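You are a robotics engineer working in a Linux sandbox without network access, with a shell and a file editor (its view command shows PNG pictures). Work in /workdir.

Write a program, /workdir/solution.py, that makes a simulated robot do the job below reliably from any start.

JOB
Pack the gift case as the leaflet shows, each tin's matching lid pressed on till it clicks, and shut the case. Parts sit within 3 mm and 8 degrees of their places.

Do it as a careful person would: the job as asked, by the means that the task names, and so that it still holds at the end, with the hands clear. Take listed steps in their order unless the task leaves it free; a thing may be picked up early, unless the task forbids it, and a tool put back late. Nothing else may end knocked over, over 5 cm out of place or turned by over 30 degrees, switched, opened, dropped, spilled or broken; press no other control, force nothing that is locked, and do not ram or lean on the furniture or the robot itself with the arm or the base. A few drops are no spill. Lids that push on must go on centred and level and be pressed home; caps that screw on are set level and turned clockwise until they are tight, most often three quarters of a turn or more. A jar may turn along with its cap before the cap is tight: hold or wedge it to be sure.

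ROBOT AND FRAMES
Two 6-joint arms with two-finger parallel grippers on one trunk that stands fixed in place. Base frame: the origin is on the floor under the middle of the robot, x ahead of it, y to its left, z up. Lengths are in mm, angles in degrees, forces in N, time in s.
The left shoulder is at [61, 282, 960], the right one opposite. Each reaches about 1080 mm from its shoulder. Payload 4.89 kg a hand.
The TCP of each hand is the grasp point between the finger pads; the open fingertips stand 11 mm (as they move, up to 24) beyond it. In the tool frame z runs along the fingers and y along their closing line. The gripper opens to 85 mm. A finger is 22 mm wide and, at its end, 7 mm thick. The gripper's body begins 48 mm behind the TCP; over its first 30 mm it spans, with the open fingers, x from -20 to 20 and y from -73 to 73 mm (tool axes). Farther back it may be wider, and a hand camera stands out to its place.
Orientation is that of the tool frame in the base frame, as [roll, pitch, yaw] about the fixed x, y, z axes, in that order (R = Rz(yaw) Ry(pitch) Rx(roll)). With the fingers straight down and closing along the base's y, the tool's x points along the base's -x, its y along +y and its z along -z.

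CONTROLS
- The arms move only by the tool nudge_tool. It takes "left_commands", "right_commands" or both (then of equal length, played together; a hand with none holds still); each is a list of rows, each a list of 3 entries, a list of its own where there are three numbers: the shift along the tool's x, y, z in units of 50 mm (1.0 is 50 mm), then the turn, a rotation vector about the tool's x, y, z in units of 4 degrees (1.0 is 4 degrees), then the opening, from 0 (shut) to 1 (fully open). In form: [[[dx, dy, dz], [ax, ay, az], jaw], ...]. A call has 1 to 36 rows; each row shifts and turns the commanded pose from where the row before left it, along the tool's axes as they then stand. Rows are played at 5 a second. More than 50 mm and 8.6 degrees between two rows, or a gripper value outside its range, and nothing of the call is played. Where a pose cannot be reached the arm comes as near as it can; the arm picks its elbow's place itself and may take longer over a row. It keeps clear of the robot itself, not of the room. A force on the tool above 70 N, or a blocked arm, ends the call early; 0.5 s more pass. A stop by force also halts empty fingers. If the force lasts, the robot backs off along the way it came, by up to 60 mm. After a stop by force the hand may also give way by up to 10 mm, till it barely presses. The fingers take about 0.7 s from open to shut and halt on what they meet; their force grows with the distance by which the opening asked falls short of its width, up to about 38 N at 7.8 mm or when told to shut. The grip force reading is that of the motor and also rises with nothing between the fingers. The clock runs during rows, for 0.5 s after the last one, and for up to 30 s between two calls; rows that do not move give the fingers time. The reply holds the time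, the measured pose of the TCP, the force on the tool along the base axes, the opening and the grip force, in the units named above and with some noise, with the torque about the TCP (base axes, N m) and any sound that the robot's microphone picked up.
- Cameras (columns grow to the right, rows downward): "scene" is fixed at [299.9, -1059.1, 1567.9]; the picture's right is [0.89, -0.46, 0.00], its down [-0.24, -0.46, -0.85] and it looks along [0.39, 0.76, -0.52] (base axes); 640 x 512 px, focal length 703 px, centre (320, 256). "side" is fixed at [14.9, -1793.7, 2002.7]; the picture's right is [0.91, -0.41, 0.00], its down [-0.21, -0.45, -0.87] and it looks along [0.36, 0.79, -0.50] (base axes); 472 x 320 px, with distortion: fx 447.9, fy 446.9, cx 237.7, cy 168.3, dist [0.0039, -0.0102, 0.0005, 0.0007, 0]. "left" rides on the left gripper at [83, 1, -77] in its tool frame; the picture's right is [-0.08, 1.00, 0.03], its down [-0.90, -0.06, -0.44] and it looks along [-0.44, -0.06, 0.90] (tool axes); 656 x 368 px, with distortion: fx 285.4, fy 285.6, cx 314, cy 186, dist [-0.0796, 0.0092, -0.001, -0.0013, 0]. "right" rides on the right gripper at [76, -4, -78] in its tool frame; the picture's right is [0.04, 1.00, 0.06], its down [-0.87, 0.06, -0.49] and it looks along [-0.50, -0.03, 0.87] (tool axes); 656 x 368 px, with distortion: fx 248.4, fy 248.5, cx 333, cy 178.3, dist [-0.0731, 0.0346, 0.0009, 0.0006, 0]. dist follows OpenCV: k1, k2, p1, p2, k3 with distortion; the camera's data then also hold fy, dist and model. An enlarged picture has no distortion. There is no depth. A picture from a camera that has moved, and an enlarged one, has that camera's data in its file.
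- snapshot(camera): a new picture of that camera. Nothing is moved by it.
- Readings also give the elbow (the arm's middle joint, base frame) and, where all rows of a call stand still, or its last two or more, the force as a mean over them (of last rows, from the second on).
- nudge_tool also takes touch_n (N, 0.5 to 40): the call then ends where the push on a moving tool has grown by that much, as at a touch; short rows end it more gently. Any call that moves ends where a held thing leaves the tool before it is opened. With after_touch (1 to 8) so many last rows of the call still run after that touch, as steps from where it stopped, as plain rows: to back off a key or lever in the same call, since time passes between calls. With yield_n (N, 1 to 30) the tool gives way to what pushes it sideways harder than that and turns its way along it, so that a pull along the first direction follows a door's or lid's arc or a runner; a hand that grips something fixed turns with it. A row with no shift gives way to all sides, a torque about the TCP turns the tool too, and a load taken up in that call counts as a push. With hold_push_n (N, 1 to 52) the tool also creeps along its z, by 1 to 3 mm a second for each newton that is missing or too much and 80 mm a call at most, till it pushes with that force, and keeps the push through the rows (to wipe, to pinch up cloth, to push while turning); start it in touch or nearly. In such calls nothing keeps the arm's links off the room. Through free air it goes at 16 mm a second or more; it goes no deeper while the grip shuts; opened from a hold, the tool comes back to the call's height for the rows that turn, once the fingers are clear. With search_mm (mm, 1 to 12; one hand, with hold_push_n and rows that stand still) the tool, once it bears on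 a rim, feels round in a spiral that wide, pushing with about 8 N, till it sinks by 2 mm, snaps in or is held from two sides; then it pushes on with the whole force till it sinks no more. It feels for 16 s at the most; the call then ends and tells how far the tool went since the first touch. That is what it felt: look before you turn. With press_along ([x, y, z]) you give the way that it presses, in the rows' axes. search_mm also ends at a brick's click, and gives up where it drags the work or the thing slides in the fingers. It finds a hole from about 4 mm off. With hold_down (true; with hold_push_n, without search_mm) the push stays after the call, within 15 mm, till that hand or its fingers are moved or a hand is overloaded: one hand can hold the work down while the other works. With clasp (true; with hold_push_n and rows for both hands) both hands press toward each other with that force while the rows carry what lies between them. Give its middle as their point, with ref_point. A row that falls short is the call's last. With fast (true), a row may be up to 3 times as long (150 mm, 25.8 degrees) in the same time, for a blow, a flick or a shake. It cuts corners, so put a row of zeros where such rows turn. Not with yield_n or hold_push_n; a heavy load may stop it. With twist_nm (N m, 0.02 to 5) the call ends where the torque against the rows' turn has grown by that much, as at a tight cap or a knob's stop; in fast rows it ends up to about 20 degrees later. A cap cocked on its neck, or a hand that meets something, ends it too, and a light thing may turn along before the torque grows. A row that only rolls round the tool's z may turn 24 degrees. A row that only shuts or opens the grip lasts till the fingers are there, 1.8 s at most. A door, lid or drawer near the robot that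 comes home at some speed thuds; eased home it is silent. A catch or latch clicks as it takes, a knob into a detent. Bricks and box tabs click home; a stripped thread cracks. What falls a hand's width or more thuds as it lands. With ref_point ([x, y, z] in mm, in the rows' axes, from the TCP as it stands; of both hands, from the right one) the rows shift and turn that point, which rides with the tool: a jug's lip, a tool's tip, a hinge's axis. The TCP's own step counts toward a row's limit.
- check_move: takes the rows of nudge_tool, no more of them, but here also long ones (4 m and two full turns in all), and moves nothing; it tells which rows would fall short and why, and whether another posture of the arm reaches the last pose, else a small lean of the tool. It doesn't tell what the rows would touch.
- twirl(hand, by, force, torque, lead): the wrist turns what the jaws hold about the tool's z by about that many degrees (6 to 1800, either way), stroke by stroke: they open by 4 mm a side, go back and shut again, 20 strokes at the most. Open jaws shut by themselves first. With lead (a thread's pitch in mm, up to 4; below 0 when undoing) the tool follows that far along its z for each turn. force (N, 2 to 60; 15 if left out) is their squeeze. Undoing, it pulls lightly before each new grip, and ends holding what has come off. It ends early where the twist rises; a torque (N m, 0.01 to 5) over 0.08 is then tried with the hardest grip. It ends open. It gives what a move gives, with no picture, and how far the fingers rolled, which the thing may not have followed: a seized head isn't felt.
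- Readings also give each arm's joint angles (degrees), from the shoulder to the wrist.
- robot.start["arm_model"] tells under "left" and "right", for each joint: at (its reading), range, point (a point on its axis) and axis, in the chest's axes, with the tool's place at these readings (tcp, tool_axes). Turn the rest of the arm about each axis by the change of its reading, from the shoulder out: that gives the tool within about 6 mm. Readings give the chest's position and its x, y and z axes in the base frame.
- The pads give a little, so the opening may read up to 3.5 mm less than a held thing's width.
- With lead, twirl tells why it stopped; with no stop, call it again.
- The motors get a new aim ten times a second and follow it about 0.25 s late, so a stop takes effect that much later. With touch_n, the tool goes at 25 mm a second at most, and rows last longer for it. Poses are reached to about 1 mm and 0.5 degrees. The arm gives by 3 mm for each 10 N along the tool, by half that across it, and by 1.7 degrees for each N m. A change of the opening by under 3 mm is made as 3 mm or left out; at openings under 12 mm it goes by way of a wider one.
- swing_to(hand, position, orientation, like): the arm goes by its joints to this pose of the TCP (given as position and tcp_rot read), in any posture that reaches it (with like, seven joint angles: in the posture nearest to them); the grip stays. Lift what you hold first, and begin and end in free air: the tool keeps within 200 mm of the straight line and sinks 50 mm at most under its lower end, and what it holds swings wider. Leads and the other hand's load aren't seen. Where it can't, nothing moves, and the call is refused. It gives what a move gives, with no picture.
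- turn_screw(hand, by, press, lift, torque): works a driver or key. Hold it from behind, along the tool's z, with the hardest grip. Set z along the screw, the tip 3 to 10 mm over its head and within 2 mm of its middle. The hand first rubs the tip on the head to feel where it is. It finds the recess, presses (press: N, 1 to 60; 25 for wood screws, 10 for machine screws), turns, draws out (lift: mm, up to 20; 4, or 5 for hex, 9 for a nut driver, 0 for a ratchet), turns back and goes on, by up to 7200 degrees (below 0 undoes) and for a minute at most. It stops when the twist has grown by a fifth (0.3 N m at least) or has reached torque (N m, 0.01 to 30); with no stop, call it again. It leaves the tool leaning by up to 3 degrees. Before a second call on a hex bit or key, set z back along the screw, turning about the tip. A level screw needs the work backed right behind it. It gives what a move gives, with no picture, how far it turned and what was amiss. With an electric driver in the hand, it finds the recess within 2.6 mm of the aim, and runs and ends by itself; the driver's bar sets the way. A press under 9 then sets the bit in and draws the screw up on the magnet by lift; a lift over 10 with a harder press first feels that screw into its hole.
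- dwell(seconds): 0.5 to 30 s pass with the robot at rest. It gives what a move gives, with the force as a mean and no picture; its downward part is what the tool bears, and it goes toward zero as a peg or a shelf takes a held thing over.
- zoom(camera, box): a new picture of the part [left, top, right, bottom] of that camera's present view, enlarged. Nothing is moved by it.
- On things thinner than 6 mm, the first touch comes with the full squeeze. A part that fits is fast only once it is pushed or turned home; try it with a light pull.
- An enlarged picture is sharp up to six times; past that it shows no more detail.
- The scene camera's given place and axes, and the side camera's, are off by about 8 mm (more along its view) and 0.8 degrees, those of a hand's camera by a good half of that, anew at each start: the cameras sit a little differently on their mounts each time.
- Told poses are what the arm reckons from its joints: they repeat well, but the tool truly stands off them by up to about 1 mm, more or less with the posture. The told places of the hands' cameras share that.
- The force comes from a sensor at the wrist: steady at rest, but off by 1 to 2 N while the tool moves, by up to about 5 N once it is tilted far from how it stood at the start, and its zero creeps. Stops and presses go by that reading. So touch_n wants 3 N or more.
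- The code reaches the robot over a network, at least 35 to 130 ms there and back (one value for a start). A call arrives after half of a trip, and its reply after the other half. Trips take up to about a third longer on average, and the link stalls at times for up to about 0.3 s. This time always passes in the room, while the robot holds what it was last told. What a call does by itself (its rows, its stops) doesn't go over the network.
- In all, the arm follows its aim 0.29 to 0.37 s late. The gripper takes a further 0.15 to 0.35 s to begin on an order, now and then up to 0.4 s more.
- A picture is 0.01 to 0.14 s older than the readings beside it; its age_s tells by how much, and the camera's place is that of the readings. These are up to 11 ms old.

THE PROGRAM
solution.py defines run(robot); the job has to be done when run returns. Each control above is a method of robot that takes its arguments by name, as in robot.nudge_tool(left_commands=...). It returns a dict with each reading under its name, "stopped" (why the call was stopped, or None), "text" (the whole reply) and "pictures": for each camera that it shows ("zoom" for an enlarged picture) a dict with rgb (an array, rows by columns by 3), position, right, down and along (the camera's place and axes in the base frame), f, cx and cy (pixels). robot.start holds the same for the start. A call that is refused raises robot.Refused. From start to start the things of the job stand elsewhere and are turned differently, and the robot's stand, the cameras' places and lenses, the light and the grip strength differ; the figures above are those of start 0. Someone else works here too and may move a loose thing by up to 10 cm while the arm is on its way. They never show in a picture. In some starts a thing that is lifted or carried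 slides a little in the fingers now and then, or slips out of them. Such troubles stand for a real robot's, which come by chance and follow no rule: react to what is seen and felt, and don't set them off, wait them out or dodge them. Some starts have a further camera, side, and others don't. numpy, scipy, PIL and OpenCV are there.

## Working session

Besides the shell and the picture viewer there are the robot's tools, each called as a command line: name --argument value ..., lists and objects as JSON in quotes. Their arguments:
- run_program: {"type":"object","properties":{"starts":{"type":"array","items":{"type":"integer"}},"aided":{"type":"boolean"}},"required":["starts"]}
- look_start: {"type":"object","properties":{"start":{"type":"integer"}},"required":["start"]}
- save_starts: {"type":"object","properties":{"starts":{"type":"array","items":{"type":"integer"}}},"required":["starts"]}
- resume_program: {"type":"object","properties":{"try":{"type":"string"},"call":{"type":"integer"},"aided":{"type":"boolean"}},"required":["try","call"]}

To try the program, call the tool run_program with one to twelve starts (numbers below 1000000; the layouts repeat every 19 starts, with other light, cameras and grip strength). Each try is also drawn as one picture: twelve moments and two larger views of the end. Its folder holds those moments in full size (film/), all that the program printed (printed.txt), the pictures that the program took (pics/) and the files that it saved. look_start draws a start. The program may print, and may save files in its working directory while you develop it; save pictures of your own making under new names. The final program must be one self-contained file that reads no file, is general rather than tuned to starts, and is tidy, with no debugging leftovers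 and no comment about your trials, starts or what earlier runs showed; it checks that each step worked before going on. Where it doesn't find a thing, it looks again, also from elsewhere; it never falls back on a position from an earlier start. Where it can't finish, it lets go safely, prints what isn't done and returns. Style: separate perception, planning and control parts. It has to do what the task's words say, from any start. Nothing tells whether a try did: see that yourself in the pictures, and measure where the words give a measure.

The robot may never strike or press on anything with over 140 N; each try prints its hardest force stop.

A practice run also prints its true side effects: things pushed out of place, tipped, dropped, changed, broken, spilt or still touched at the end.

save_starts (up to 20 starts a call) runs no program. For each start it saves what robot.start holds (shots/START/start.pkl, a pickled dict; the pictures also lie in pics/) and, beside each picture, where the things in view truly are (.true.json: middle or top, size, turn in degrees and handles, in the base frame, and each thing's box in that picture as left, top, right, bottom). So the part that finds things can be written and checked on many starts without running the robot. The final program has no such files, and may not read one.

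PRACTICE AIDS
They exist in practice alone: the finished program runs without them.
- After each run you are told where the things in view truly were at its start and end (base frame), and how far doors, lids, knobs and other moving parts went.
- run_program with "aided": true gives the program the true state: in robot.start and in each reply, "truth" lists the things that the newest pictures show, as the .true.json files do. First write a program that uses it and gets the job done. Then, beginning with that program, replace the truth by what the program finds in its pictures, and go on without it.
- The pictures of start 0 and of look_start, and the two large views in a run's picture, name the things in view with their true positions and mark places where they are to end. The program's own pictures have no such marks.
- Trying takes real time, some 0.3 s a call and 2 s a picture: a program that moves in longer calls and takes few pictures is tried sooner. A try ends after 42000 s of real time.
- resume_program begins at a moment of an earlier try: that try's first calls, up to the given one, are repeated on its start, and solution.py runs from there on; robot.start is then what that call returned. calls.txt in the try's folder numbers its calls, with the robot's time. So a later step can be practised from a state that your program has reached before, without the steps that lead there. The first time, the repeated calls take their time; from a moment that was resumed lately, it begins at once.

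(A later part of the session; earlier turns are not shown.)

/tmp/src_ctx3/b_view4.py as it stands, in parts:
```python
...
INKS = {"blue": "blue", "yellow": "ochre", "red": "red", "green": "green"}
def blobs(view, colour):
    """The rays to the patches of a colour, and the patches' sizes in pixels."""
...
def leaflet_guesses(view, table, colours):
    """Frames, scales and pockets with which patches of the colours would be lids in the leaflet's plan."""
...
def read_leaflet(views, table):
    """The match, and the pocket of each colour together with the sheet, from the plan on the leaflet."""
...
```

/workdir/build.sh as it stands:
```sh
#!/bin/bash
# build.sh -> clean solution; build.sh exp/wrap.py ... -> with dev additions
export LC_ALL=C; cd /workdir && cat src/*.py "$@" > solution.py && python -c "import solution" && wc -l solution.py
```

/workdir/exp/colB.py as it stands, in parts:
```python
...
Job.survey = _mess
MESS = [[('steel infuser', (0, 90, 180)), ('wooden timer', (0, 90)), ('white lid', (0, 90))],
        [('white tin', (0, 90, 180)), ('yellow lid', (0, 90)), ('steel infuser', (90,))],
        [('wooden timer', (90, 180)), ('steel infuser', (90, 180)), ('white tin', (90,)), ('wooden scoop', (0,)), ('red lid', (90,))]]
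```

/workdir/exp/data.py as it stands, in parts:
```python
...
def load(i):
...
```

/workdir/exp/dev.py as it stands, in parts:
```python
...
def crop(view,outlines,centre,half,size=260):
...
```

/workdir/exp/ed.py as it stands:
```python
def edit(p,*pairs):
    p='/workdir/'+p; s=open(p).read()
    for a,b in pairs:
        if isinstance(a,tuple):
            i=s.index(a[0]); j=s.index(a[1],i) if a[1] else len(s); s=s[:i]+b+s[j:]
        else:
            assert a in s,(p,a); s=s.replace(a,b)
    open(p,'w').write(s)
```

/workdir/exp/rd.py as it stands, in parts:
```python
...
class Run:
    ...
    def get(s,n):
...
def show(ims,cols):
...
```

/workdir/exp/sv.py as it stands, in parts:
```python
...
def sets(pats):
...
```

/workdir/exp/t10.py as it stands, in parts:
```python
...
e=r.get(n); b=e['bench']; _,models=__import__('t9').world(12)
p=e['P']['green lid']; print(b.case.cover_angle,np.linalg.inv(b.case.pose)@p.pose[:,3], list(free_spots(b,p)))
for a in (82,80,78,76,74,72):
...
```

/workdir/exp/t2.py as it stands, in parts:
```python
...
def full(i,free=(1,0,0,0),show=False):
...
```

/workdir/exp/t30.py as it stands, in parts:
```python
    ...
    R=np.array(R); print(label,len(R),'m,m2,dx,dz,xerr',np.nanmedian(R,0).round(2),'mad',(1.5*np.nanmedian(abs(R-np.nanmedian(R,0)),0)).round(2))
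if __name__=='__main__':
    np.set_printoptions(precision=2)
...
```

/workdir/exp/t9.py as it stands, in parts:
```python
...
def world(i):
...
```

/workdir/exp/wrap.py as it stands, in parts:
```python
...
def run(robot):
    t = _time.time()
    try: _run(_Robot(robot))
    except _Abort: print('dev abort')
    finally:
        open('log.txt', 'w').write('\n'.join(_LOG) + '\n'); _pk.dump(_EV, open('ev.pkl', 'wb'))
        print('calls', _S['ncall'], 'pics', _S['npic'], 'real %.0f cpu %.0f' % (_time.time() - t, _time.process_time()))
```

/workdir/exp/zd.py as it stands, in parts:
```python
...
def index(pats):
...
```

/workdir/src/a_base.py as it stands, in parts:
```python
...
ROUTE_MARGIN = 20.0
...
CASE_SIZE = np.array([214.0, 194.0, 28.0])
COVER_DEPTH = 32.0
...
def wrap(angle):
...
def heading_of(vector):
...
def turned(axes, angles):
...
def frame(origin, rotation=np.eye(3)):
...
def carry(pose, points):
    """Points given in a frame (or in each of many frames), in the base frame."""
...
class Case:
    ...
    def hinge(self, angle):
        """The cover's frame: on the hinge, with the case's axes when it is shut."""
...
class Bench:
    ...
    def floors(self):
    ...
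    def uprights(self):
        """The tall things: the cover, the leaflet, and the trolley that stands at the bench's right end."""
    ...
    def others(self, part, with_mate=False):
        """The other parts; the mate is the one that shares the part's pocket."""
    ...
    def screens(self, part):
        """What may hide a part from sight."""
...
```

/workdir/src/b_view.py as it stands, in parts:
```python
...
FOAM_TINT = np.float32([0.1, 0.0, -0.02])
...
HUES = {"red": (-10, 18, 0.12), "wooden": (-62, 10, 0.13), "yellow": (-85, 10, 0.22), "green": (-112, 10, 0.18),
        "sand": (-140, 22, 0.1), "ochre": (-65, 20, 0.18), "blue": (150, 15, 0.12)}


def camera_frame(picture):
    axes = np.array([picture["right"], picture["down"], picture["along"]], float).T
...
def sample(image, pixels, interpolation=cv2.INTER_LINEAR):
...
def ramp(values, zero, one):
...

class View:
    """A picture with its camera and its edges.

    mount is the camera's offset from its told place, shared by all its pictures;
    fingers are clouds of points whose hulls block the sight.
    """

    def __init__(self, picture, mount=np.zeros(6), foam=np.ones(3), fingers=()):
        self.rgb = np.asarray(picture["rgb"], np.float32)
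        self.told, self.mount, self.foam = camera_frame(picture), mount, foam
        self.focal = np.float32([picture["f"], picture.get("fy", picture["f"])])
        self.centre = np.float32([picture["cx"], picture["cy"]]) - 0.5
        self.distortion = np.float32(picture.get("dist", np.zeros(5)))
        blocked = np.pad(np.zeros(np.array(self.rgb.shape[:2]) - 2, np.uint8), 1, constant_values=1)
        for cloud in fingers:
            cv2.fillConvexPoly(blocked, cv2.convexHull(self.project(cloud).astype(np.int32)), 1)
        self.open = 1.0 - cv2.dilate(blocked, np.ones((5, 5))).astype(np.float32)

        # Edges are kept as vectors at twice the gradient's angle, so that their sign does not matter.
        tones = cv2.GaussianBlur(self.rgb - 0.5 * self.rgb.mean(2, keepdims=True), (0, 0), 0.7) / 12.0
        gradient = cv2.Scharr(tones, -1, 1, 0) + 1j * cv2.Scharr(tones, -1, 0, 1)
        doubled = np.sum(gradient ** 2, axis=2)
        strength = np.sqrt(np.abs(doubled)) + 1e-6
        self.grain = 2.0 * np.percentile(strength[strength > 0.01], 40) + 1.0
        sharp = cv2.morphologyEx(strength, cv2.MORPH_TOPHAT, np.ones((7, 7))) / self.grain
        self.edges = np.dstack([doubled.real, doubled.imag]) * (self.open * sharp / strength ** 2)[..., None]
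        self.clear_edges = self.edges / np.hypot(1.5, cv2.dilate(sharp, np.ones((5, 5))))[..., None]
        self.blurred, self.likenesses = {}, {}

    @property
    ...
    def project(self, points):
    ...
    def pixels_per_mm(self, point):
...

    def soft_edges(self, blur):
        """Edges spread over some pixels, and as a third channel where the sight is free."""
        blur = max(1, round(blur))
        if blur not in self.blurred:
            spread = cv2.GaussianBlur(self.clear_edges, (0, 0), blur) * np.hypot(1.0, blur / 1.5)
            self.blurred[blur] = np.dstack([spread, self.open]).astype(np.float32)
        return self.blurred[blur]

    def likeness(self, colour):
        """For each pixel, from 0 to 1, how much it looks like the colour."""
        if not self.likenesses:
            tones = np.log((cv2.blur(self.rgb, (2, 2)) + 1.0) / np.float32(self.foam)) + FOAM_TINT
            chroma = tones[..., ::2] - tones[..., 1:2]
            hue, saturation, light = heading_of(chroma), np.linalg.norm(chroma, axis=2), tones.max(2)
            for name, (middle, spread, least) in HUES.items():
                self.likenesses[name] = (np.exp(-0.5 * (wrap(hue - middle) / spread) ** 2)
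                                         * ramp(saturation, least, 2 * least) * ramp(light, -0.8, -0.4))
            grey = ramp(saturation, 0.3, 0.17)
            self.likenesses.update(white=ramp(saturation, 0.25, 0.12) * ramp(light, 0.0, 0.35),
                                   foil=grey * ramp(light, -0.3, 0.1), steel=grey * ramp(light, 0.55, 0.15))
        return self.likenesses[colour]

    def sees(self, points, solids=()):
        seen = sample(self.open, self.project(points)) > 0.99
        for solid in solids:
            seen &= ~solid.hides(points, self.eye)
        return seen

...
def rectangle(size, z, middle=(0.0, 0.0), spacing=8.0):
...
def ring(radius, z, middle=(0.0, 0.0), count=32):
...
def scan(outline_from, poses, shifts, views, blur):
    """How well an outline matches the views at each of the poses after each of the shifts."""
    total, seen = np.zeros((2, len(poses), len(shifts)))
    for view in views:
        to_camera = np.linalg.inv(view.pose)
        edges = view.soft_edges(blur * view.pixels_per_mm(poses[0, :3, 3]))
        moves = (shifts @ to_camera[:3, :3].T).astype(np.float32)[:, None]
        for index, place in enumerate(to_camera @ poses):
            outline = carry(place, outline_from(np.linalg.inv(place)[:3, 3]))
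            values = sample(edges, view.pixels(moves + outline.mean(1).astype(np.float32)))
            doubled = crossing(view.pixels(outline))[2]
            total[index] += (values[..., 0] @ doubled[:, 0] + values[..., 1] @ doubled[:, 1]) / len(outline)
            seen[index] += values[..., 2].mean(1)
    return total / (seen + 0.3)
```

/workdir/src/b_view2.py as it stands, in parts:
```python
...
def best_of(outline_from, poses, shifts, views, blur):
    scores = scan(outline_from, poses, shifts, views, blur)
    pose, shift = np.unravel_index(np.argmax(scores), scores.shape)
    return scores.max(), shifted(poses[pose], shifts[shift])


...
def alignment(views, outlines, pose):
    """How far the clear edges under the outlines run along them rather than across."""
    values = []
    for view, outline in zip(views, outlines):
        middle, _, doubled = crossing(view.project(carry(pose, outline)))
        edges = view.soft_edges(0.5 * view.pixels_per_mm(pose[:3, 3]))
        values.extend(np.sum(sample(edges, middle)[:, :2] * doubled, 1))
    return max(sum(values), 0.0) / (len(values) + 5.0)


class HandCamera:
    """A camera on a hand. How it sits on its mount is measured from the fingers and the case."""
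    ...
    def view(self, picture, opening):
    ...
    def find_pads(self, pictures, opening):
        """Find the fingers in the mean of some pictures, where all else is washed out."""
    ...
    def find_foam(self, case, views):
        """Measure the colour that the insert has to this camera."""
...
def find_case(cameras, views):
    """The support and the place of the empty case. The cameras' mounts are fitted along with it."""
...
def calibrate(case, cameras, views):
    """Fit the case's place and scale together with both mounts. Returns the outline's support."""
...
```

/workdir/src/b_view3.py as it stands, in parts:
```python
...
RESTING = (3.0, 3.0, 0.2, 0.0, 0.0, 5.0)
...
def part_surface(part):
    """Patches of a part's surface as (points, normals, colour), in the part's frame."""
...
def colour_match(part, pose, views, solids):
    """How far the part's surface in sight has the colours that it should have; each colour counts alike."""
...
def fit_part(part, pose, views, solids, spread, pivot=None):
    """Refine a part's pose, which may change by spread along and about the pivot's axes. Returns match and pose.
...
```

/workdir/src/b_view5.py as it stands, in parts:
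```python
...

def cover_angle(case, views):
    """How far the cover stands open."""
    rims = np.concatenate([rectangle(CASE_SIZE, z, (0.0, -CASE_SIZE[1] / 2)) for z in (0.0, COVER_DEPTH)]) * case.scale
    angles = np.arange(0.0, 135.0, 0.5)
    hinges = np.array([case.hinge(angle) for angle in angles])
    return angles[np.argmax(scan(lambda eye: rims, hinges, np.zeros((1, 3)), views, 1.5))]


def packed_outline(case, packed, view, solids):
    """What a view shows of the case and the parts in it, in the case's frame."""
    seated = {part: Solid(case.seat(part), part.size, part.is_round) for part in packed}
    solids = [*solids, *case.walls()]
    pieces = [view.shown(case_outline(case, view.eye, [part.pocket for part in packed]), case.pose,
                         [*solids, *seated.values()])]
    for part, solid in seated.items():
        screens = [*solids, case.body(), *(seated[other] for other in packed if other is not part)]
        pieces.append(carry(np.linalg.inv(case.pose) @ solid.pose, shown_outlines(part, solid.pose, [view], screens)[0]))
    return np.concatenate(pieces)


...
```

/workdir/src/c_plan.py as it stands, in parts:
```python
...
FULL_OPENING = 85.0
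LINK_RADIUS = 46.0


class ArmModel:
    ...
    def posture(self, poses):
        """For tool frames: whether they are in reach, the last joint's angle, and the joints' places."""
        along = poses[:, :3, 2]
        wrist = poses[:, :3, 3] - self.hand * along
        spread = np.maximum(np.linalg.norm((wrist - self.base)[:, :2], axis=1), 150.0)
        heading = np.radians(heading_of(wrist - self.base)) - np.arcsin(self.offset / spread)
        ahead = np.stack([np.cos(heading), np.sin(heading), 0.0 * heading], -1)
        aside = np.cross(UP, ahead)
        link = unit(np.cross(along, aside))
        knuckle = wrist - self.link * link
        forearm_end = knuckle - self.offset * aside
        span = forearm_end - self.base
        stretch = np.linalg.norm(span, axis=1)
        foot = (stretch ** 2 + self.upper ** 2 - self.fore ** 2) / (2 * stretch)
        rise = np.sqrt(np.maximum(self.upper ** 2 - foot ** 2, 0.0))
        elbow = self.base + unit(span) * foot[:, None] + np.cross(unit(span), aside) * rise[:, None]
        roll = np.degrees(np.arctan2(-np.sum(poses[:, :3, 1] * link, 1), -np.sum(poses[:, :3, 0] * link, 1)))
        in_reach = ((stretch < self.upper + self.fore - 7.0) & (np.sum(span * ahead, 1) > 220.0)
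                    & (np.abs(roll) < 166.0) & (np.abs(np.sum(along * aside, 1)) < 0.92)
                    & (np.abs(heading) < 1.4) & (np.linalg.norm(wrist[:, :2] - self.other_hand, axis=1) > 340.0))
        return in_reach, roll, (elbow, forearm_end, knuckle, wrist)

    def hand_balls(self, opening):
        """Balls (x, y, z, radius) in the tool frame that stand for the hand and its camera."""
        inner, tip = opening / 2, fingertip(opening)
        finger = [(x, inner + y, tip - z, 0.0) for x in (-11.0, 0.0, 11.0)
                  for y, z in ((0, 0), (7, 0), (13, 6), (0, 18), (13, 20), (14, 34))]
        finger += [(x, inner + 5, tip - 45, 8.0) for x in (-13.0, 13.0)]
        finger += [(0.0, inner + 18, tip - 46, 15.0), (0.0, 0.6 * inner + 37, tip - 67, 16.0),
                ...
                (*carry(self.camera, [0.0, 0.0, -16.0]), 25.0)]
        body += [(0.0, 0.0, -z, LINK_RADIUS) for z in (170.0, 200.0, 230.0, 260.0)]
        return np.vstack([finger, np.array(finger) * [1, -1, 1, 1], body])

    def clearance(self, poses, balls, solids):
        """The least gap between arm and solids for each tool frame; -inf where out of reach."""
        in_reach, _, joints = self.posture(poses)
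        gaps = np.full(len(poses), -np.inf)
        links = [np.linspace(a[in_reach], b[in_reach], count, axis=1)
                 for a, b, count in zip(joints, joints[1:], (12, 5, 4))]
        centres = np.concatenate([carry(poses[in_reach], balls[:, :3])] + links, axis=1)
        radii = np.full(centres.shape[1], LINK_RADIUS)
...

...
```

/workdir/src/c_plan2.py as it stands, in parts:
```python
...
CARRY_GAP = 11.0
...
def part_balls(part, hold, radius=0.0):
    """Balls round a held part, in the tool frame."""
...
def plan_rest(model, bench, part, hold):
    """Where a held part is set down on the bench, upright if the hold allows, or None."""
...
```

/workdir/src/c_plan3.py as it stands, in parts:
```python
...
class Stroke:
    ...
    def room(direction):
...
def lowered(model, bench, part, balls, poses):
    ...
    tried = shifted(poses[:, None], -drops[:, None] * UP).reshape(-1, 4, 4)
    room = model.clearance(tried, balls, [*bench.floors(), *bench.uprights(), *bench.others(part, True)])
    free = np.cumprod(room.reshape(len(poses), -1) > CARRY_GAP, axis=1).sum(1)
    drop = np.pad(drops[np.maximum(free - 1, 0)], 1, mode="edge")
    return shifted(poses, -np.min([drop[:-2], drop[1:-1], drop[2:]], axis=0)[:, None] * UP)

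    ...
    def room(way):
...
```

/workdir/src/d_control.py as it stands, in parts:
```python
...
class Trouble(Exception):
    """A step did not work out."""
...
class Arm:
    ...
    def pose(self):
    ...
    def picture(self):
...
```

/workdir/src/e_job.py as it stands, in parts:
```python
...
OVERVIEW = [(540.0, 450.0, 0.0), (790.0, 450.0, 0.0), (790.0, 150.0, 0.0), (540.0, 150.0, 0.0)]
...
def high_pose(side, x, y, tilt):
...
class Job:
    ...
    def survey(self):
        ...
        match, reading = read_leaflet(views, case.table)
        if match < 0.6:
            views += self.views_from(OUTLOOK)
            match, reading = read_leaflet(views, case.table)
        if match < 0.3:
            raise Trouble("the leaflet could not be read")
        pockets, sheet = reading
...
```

View /workdir/view/m.png

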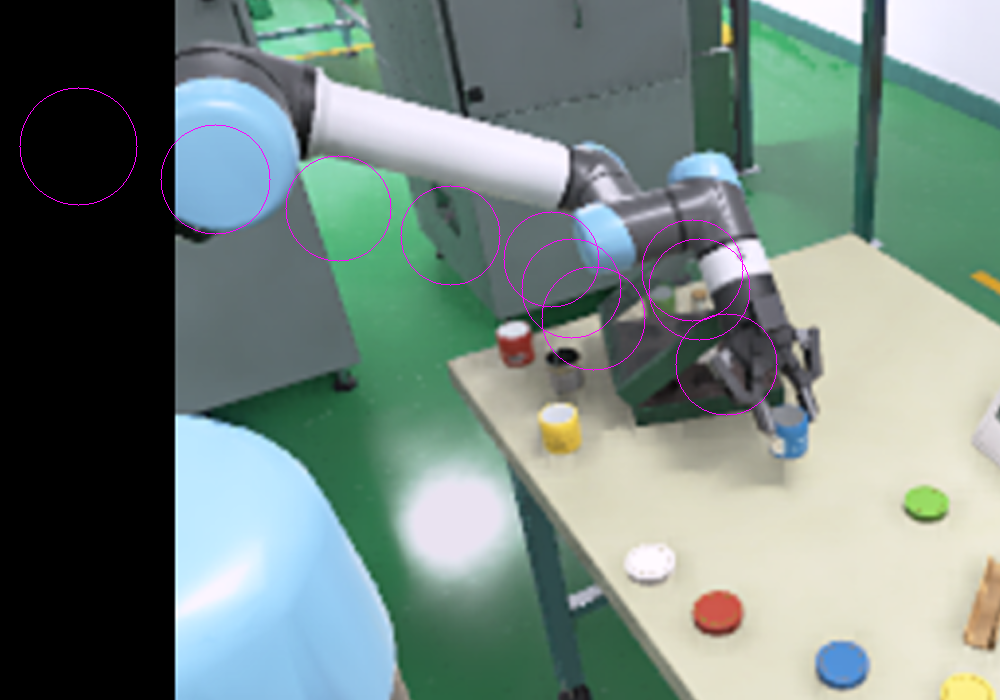

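```bash
cd /workdir/exp && export OMP_NUM_THREADS=1 && python - <<'EOF'
from ed import edit
edit('src/c_plan.py',('LINK_RADIUS = 46.0\n','''# The arm's links count as rows of balls, which go on into the caps that stand out behind the wrist's joints.
LINK_RADIUS, CAP_LENGTH = 46.0, 32.0
'''),
("""the last joint's angle, and the joints' places.""","""the last joint's angle, and the ends of the links."""),
('''        return in_reach, roll, (elbow, forearm_end, knuckle, wrist)
''','''        return in_reach, roll, [(elbow, forearm_end), (forearm_end - CAP_LENGTH * aside, knuckle),
                                (knuckle - CAP_LENGTH * link, wrist), (wrist - CAP_LENGTH * along, wrist + 72.0 * along)]
'''),
('''        body += [(0.0, 0.0, -z, LINK_RADIUS) for z in (170.0, 200.0, 230.0, 260.0)]
''',''),
('''        in_reach, _, joints = self.posture(poses)
''','''        in_reach, _, ends = self.posture(poses)
'''),
('''        links = [np.linspace(a[in_reach], b[in_reach], count, axis=1)
                 for a, b, count in zip(joints, joints[1:], (12, 5, 4))]
''','''        links = [np.linspace(a[in_reach], b[in_reach], count, axis=1) for (a, b), count in zip(ends, (12, 6, 5, 4))]
'''))
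EOF
grep -n " 1[23][0-9]\.[0-9] s" ../runs/020_start35/calls.txt | head -8 | tr '\n' '|'; cat > t31.py <<'EOF'
from rd import *
import t9,json
r=Run('020_start35'); b=r.get(15); W,models=t9.world(16); m=models['left']; m.camera=b['told']
bench=b['bench']; p=b['P']['blue tin']; tool=plan_rest(m,bench,p,b['hold']).tool; print(tool[:3,3]); tool[:3,3]=[846.7,-80.2,799.9]
j=json.load(open(r.d+'/pics/000_scene.json')); im=cv2.resize(cv2.imread(r.d+'/film/05_130s.png')[:,70:570],(640,512),interpolation=cv2.INTER_CUBIC); j['rgb']=im[...,::-1]; v=View(j)
pts=np.vstack([np.linspace(x[0],y[0],n) for (x,y),n in zip(m.posture(tool[None])[2],(4,2,2,2))])
big=cv2.resize(im,None,fx=2.5,fy=2.5,interpolation=cv2.INTER_CUBIC)
for q in pts: cv2.circle(big,tuple((v.project(q)*2.5).astype(int)),int(46*2.5*v.pixels_per_mm(q)),(255,0,255),1)
for q in carry(tool,part_balls(p,b['hold'])[:,:3]): cv2.circle(big,tuple((v.project(q)*2.5).astype(int)),1,(0,0,255),1)
cv2.imwrite('/workdir/view/m.png',big[100:680,0:900])
EOF
python t31.py
```

```text
45:45 122.5 s nudge_tool|46:46 130.4 s nudge_tool|47:47 130.5 s snapshot|48:48 134.6 s nudge_tool|49:49 136.7 s nudge_tool|50:50 138.2 s nudge_tool|51:51 139.9 s nudge_tool|[846.21 -79.84 789.36]
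```

View /workdir/view/m.png

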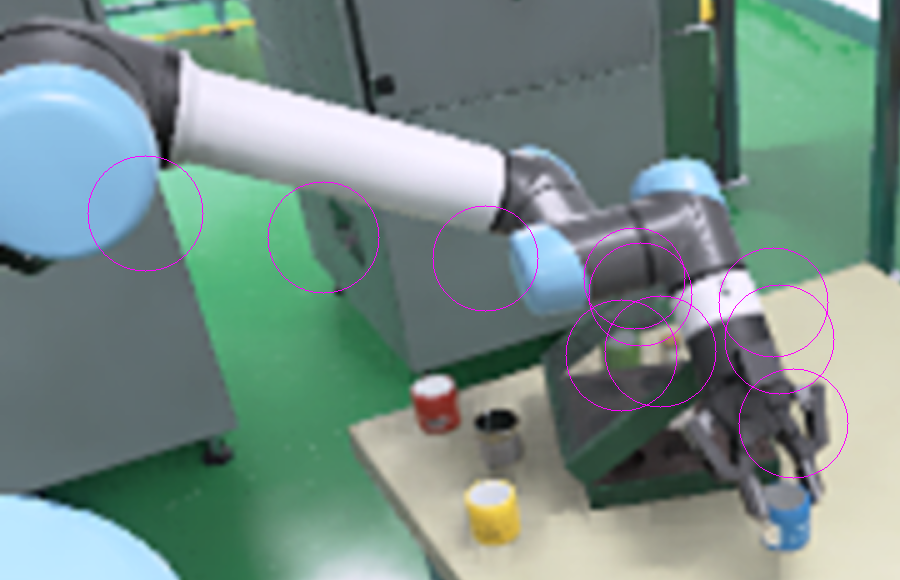

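```bash
cd /workdir/exp && export OMP_NUM_THREADS=1 && sed -i "s/tool=plan_rest.*/tool=b['tool']/; s/big\[100:680,0:900\]/big[150:640,300:900]/" t31.py && python t31.py
```

```text
(no output)
```

View /workdir/view/m.png

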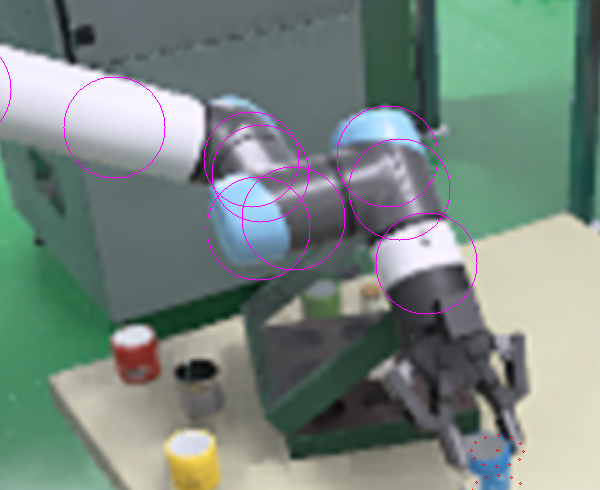

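```bash
cd /workdir/exp && export OMP_NUM_THREADS=1 OPENBLAS_NUM_THREADS=1 && python - <<'EOF'
from ed import edit
edit('src/c_plan3.py',('''    room = model.clearance(tried, balls, [*bench.floors(), *bench.uprights(), *bench.others(part, True)])
    free = np.cumprod(room.reshape(len(poses), -1) > CARRY_GAP, axis=1).sum(1)
''','''    under, beside = (model.clearance(tried, balls, solids).reshape(len(poses), -1)
                     for solids in ([*bench.floors(), *bench.others(part, True)], bench.uprights()))
    free = np.cumprod((under > CARRY_GAP) & (beside > np.minimum(0.8 * beside[:, :1], ROUTE_MARGIN)), axis=1).sum(1)
'''))
edit('src/b_view5.py',(('def cover_angle','def packed_outline'),'''def cover_angle(case, views):
    """How far the cover stands open. Where its lower rim would lie on the case's own, only the upper one counts."""
    angles = np.arange(0.0, 135.0, 0.5)
    hinges = np.array([case.hinge(angle) for angle in angles])
    rims = [rectangle(CASE_SIZE, z, (0.0, -CASE_SIZE[1] / 2)) * case.scale for z in (0.0, COVER_DEPTH)]
    lower, upper = (scan(lambda eye: rim, hinges, np.zeros((1, 3)), views, 1.5)[:, 0] for rim in rims)
    return angles[np.argmax(upper + 0.5 * (lower - upper) * ramp(angles, 5.0, 15.0))]


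'''))
EOF
cat >> sv.py <<'EOF'
def raw(name,n=4):
    d='/workdir/runs/'+name; cams={}; V={}
    for h in('left','right'):
        P=[data.picture(f) for f in sorted(glob.glob(d+'/pics/*_%s.png'%h))[1:1+n]]
        c=cams[h]=HandCamera(P[0],high_pose(h,*OVERVIEW[0])); c.find_pads(P,85.1); V[h]=[c.view(p,85.1) for p in P]
    return cams,V
EOF
python - <<'EOF'
from sv import *
import resource
mem=lambda:resource.getrusage(resource.RUSAGE_SELF).ru_maxrss//1024
print('mem',mem())
for n in('020_start43','020_start52'):
    cams,V=raw(n); A=sum(V.values(),[]); m0=mem(); m,case=find_case(list(cams.values()),A); m1=mem()
    for h in cams: cams[h].find_foam(case,V[h])
    print(n,round(m,2),case.pose[:3,3],cover_angle(case,A),'leaflet',read_leaflet(A,case.table)[0],[c.foam for c in cams.values()],m0,m1,mem())
def cov(case,views):
    angles=np.arange(0.,135.,.5); H=np.array([case.hinge(a) for a in angles]); l,u=(scan(lambda e:rectangle(CASE_SIZE,z,(0.,-97.))*case.scale,H,np.zeros((1,3)),views,1.5)[:,0] for z in(0,32.)); s=u+.5*(l-u)*ramp(angles,5,15); a=angles[s.argmax()]
    return '%.0f:%.2f/%.2f'%(a,s.max(),s[abs(angles-a)>12].max())
for d in sorted(glob.glob('/workdir/runs/0[12][690]_*/ev.pkl')):
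    r=Run(d.split('/')[-2])
    if 'start33' in d: continue
    if len(r.ev)>8: e=r.get(9); case=e['bench'].case; 
    else: (k,cams,V),=sets([d.split('/')[-2]]); A=sum(V.values(),[]); print(k,cov(find_case(list(cams.values()),A)[1],A),end=' | '); continue
    E=[pickle.loads(x) for x in r.ev]; mounts={x['side']:x['mount'] for x in E[8:]}; A=[]
    for n in range(1,9): x=r.get(n); x['view'].mount[:]=mounts.get(x['side'],0); A.append(x['view'])
    z=r.get(len(E)); print(d.split('start')[1][:2],cov(case,A),cov(z['bench'].case,[z['view'],r.get(len(E)-1)['view']]),end=' | ')
EOF
```

```text
mem 79
020_start43 0.84 [ 859.66 -186.81  757.67] 110.5 leaflet 0.2959001 [array([118.32, 100.99,  95.36]), array([111.69, 101.23,  87.87])] 319 319 319
020_start52 0.89 [851.95 404.25 773.44] 110.0 leaflet 0.064240746 [array([87.16, 78.28, 77.68]), array([78.86, 74.79, 75.81])] 529 529 529
0/ 110:0.45/0.28 110:0.43/0.32 | 12 110:0.41/0.21 110:0.37/0.27 | 2/ 110:0.44/0.28 110:0.37/0.26 | 26 110:0.47/0.33 0:0.68/0.25 | 27 110:0.39/0.23 0:0.65/0.26 | 28 110:0.43/0.22 0:0.70/0.28 | 29 110:0.46/0.24 0:0.63/0.28 | 30 110:0.45/0.31 0:0.68/0.24 | 31 110:0.41/0.19 0:0.68/0.30 | 32 110:0.41/0.22 0:0.65/0.17 | 34 110:0.47/0.24 0:0.68/0.15 | 35 110:0.47/0.21 84:0.02/0.01 | 36 110:0.33/0.16 | 37 110:0.48/0.31 2:0.01/0.00 | 38 110:0.47/0.28 0:0.68/0.27 | 39 110:0.48/0.32 0:0.63/0.24 | 40 110:0.42/0.24 0:0.63/0.21 | 41 110:0.44/0.28 110:0.41/0.25 | 42 110:0.44/0.23 1:0.68/0.27 | 44 110:0.46/0.32 0:0.72/0.23 | 
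```

```bash
cd /workdir/exp && export OMP_NUM_THREADS=1 OPENBLAS_NUM_THREADS=1 && python - <<'EOF'
from ed import edit
edit('src/b_view2.py',('''    scores = scan(outline_from, poses, shifts, views, blur)
''','''    scores = np.hstack([scan(outline_from, poses, batch, views, blur)
                        for batch in np.array_split(shifts, len(shifts) // 1000 + 1)])
'''))
from sv import *
import resource
mem=lambda:resource.getrusage(resource.RUSAGE_SELF).ru_maxrss//1024
ims=[]
def hs(rgb,foam):
    t=np.log((rgb+1)/foam)+FOAM_TINT; c=t[::2]-t[1]; return '(h%.0f s%.2f l%.2f)'%(heading_of(c),np.linalg.norm(c),t.max())
for n in('020_start43','020_start52','020_start37','020_start41','020_start40'):
    cams,V=raw(n); A=sum(V.values(),[]); m0=mem(); m,case=find_case(list(cams.values()),A)
    for h in cams: cams[h].find_foam(case,V[h])
    out=[]
    for v in A:
        for pose,scale,layout in leaflet_guesses(v,case.table,INKS.values()):
            if layout.tolist()!=[[-66,-8],[66,58],[0,58],[-66,58]]: continue
            at=lambda s:np.median(sample(v.rgb,v.project(carry(pose,np.pad(s,((0,0),(0,1)))*scale))),0)
            out.append('%d sc%.2f scoop%s foam%s steel%s white%s'%(A.index(v),scale,*[hs(at(s),v.foam) for s in([(x-30,-66+y) for x in range(-50,51,20) for y in(-7,7)],[(-33,25),(33,25)],ring(10.,0,(66,-8))[:,0,:2],ring(10.,0,(0,-8))[:,0,:2])]))
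            if len(ims)<4 and n[-2:] in('43','52'): ims.append(crop(v,[],pose[:3,3],90,240))
    print(n,m0,*out,sep='\n  '); del A,V,cams
show(ims,4)
EOF
```

```text
020_start43
  193
  2 sc0.34 scoop(h-78 s0.10 l0.43) foam(h-52 s0.08 l0.37) steel(h-156 s0.01 l0.59) white(h-67 s0.01 l0.82)
  3 sc0.46 scoop(h-63 s0.29 l0.18) foam(h-23 s0.12 l-0.33) steel(h154 s0.01 l0.34) white(h-77 s0.06 l0.74)
  6 sc0.50 scoop(h-70 s0.31 l0.18) foam(h-1 s0.13 l-0.31) steel(h-143 s0.02 l0.26) white(h-71 s0.11 l0.64)
020_start52
  307
  1 sc0.44 scoop(h-79 s0.25 l0.17) foam(h-23 s0.11 l-0.19) steel(h-112 s0.04 l0.39) white(h-72 s0.11 l0.89)
  2 sc0.50 scoop(h-117 s0.24 l-0.05) foam(h-14 s0.11 l-0.20) steel(h-103 s0.04 l0.35) white(h-71 s0.10 l0.64)
020_start37
  334
  4 sc0.58 scoop(h-56 s0.37 l0.44) foam(h10 s0.10 l-0.30) steel(h-23 s0.01 l0.47) white(h-54 s0.08 l0.87)
  5 sc0.57 scoop(h-55 s0.37 l0.37) foam(h1 s0.09 l-0.40) steel(h-44 s0.00 l0.39) white(h-59 s0.08 l0.77)
  6 sc0.57 scoop(h-56 s0.39 l0.37) foam(h-0 s0.10 l-0.37) steel(h-22 s0.00 l0.40) white(h-56 s0.08 l0.79)
  6 sc0.51 scoop(h-124 s0.19 l-0.08) foam(h-16 s0.10 l-0.33) steel(h-112 s0.02 l0.21) white(h-66 s0.10 l0.57)
  7 sc0.57 scoop(h-55 s0.38 l0.48) foam(h4 s0.11 l-0.25) steel(h-19 s0.01 l0.50) white(h-53 s0.08 l0.90)
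020_start41
  353
  2 sc0.56 scoop(h-62 s0.37 l0.45) foam(h-19 s0.08 l-0.22) steel(h-119 s0.02 l0.52) white(h-79 s0.08 l0.87)
  5 sc0.57 scoop(h-62 s0.45 l0.33) foam(h-11 s0.09 l-0.40) steel(h-123 s0.03 l0.37) white(h-73 s0.09 l0.75)
  6 sc0.55 scoop(h-65 s0.45 l0.51) foam(h-12 s0.09 l-0.28) steel(h-105 s0.08 l-0.51) white(h-76 s0.09 l0.85)
020_start40
  353
  2 sc0.52 scoop(h-62 s0.36 l0.35) foam(h-26 s0.09 l-0.31) steel(h-109 s0.01 l0.42) white(h-65 s0.08 l0.79)
  4 sc0.50 scoop(h-65 s0.45 l0.42) foam(h-38 s0.10 l-0.33) steel(h-136 s0.02 l0.32) white(h-78 s0.10 l0.76)
  6 sc0.52 scoop(h-65 s0.44 l0.34) foam(h-20 s0.10 l-0.37) steel(h-130 s0.03 l0.41) white(h-78 s0.10 l0.76)
  6 sc0.50 scoop(h-133 s0.29 l-0.17) foam(h-32 s0.09 l-0.36) steel(h-136 s0.06 l0.19) white(h-88 s0.12 l0.45)
  7 sc0.52 scoop(h-65 s0.41 l0.40) foam(h-37 s0.08 l-0.33) steel(h-136 s0.04 l0.47) white(h-86 s0.11 l0.79)
```

View /workdir/view/m.png

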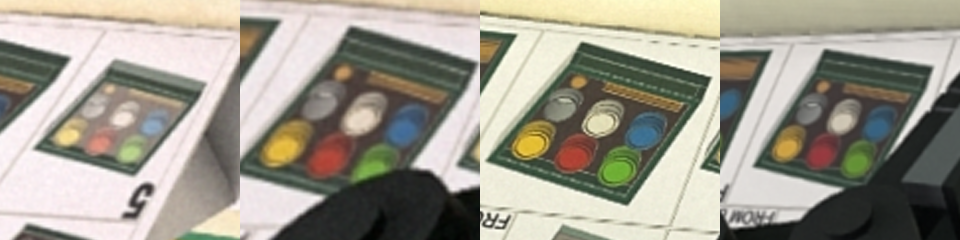

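```bash
cd /workdir/exp && export OMP_NUM_THREADS=1 OPENBLAS_NUM_THREADS=1 && python - <<'EOF'
from sv import *
ims=[]
for n,ks in(('020_start43',(6,5)),('020_start52',(6,2))):
    cams,V=raw(n); A=sum(V.values(),[]); m,case=find_case(list(cams.values()),A)
    for h in cams: cams[h].find_foam(case,V[h])
    O=[cams[h].view(data.picture(f),85.1) for h in cams for f in sorted(glob.glob('/workdir/runs/'+n+'/pics/*_%s.png'%h))[5:]]
    print(n,'outlook',[round(float(read_leaflet([v],case.table)[0]),2) for v in O])
    for k in ks:
        v=A[k]; im=v.rgb[...,::-1].astype(np.uint8).copy()
        for c,col in zip(INKS.values(),[(255,255,0),(0,0,0),(255,0,255),(255,255,255)]):
            for ray,s in blobs(v,c): cv2.circle(im,tuple(v.project(v.eye+ray*300).astype(int)),2,col,-1)
        ims.append(im[150:])
show(ims,2)
EOF
```

```text
020_start43 outlook [0.0, 0.0, 0.37, 0.99, 0.97, 0.4]
020_start52 outlook [0.72, 0.85, 0.92, 0.95, 0.96, 0.95]
```

View /workdir/view/m.png

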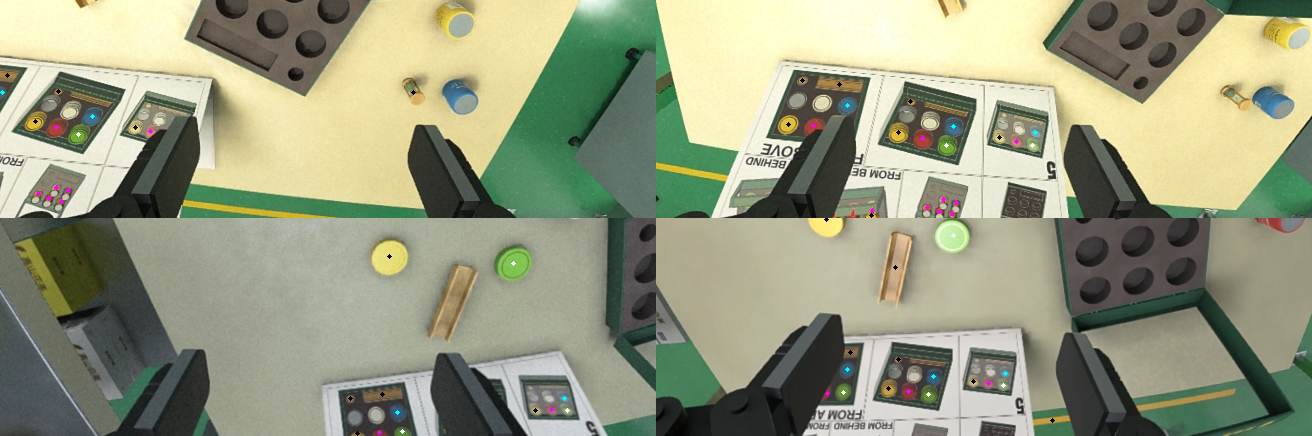

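```bash
cd /workdir/exp && export OMP_NUM_THREADS=1 OPENBLAS_NUM_THREADS=1 && python - <<'EOF'
from ed import edit
edit('src/b_view.py',('        self.blurred, self.likenesses = {}, {}\n','        self.derived = {}\n'),
(('    def soft_edges(self, blur):','    def sees('),'''    @kept
    def soft_edges(self, blur):
        """Edges spread over some pixels, and as a third channel where the sight is free."""
        spread = cv2.GaussianBlur(self.clear_edges, (0, 0), blur) * np.hypot(1.0, blur / 1.5)
        return np.dstack([spread, self.open]).astype(np.float32)

    def edges_near(self, point, blur):
        """Edges spread over so many millimetres at a point."""
        return self.soft_edges(max(1, round(blur * self.pixels_per_mm(point))))

    @kept
    def likeness(self, colour):
        """For each pixel, from 0 to 1, how much it looks like the colour."""
        tones = np.log((cv2.blur(self.rgb, (2, 2)) + 1.0) / np.float32(self.foam)) + FOAM_TINT
        chroma = tones[..., ::2] - tones[..., 1:2]
        saturation, light = np.hypot(chroma[..., 0], chroma[..., 1]), tones.max(2)
        if colour in GREYS:
            return ramp(saturation, *GREYS[colour][:2]) * ramp(light, *GREYS[colour][2:])
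        middle, spread, least = HUES[colour]
        return (np.exp(-0.5 * (wrap(heading_of(chroma) - middle) / spread) ** 2)
                * ramp(saturation, least, 2 * least) * ramp(light, -0.8, -0.4))

'''),
('''"blue": (150, 15, 0.12)}
''','''"blue": (150, 15, 0.12)}
# The saturations and then the lightnesses at which a grey counts not at all and in full.
GREYS = {"white": (0.25, 0.12, 0.0, 0.35), "foil": (0.3, 0.17, -0.3, 0.1), "steel": (0.3, 0.17, 0.55, 0.15)}
'''),
('class View:','''def kept(method):
    """Lets a view keep the images that it has derived last."""
    def fetch(view, key):
        image = view.derived.pop(key) if key in view.derived else method(view, key)
        view.derived = dict([*view.derived.items(), (key, image)][-5:])
        return image

    return fetch


class View:'''),
('view.soft_edges(blur * view.pixels_per_mm(poses[0, :3, 3]))','view.edges_near(poses[0, :3, 3], blur)'))
edit('src/b_view2.py',('view.soft_edges(0.5 * view.pixels_per_mm(pose[:3, 3]))','view.edges_near(pose[:3, 3], 0.5)'))
edit('src/e_job.py',('if match < 0.6:\n            views +=','if match < 0.75:\n            views +='),('if match < 0.3:\n            raise Trouble("the leaflet','if match < 0.45:\n            raise Trouble("the leaflet'))
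edit('exp/wrap.py',("'real %.0f cpu %.0f' % (_time.time() - t, _time.process_time())","'real %.0f cpu %.0f mem %d' % (_time.time() - t, _time.process_time(), __import__('resource').getrusage(0).ru_maxrss // 1024)"))
EOF
cat > t32.py <<'EOF'
"""hues of the parts in the survey views of logged runs"""
from sv import *
def survey_views(name):
    r=Run(name); e=r.get(9); E=[pickle.loads(x) for x in r.ev]
    (k,cams,V),=sets([name]); A=sum(V.values(),[]); case=replace(e['bench'].case); calibrate(case,list(cams.values()),A)
    for h in cams: cams[h].find_foam(case,V[h])
    return e,cams,V,A
if __name__=='__main__':
  for d in sorted(glob.glob('/workdir/runs/0[12][90]_*/ev.pkl')):
    name=d.split('/')[-2]
    if name[-2:] in('33','36'): continue
    e,cams,V,A=survey_views(name); out=[]
    if name[-2:]=='37': e['P']['wooden scoop'].pose=frame([750,-459,738.5],turned('z',-126))
    for n in('wooden scoop','yellow lid','green lid','white lid'):
        p=e['P'][n]
        if p.pose is None: continue
        pts=carry(p.pose,part_surface(p)[1][0]); v=min([v for v in V['right'] if v.sees(pts).all()] or V['right'],key=lambda v:np.linalg.norm(v.eye-pts[0]))
        rgb=np.median(sample(v.rgb,v.project(pts)),0); t=np.log((rgb+1)/v.foam)+FOAM_TINT; c=t[::2]-t[1]; out.append('%s%s h%.0f s%.2f %d'%(n[0],n[-1],heading_of(c),np.linalg.norm(c),rgb.max()))
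    p=e['P']['wooden scoop']; near=sorted([v for v in A if v.sees(p.pose[None,:3,3])[0]],key=lambda v:np.linalg.norm(v.eye-p.pose[:3,3]))[:4]; S=e['bench'].screens(p)
    print(name[-2:],*out,'edge %.2f col %.2f'%(fit_part(p,p.pose,near,S,RESTING)[0],colour_match(p,p.pose,near,S)),sep=' | ')
EOF
python t32.py
```

```text
26 | wp h-67 s0.46 145 | yd h-85 s0.72 237 | gd h-120 s0.77 215 | wd h31 s0.03 246 | edge 0.49 col 0.91
27 | wp h-65 s0.31 227 | yd h-87 s0.79 255 | gd h-114 s0.87 221 | wd h102 s0.11 255 | edge 0.44 col 0.89
28 | wp h-57 s0.29 176 | yd h-84 s0.25 238 | gd h-111 s1.02 169 | wd h-26 s0.00 251 | edge 0.46 col 0.93
29 | wp h-54 s0.35 202 | yd h-82 s0.82 244 | gd h-106 s0.19 254 | wd h6 s0.09 255 | edge 0.50 col 0.67
30 | wp h-56 s0.39 222 | yd h-89 s0.63 251 | gd h-111 s0.86 254 | wd h74 s0.05 243 | edge 0.51 col 0.84
31 | wp h-57 s0.33 203 | yd h-83 s0.13 254 | gd h-114 s1.05 142 | wd h-68 s0.07 235 | edge 0.46 col 0.71
32 | wp h-59 s0.24 252 | yd h-84 s0.49 251 | gd h99 s0.03 253 | wd h93 s0.11 254 | edge 0.46 col 0.81
34 | wp h-68 s0.41 235 | yd h-87 s0.49 254 | gd h-112 s0.53 245 | wd h75 s0.09 254 | edge 0.51 col 0.81
35 | wp h-57 s0.29 221 | yd h-90 s0.57 243 | gd h-113 s0.87 221 | wd h-23 s0.00 245 | edge 0.48 col 0.88
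37 | wp h-44 s0.23 173 | yd h-16 s0.04 235 | gd h-114 s0.61 225 | wd h63 s0.12 255 | edge 0.48 col 0.27
38 | wp h-60 s0.30 207 | yd h-89 s0.71 244 | gd h-119 s0.51 225 | wd h114 s0.10 242 | edge 0.50 col 0.92
39 | wp h-53 s0.37 188 | yd h-79 s0.72 197 | gd h-110 s0.88 180 | wd h107 s0.03 254 | edge 0.48 col 0.76
40 | wp h-56 s0.33 203 | yd h-93 s0.20 244 | gd h-113 s0.96 210 | wd h-138 s0.02 254 | edge 0.43 col 0.72
41 | wp h-61 s0.34 229 | yd h-61 s0.05 254 | gd h-60 s0.04 254 | wd h77 s0.10 255 | edge 0.50 col 0.92
42 | wp h-63 s0.25 219 | yd h-85 s0.53 223 | gd h-116 s0.56 204 | wd h123 s0.01 208 | edge 0.47 col 0.94
44 | wp h-66 s0.49 187 | yd h-92 s0.60 254 | gd h-119 s0.62 244 | wd h118 s0.07 255 | edge 0.54 col 0.93
```

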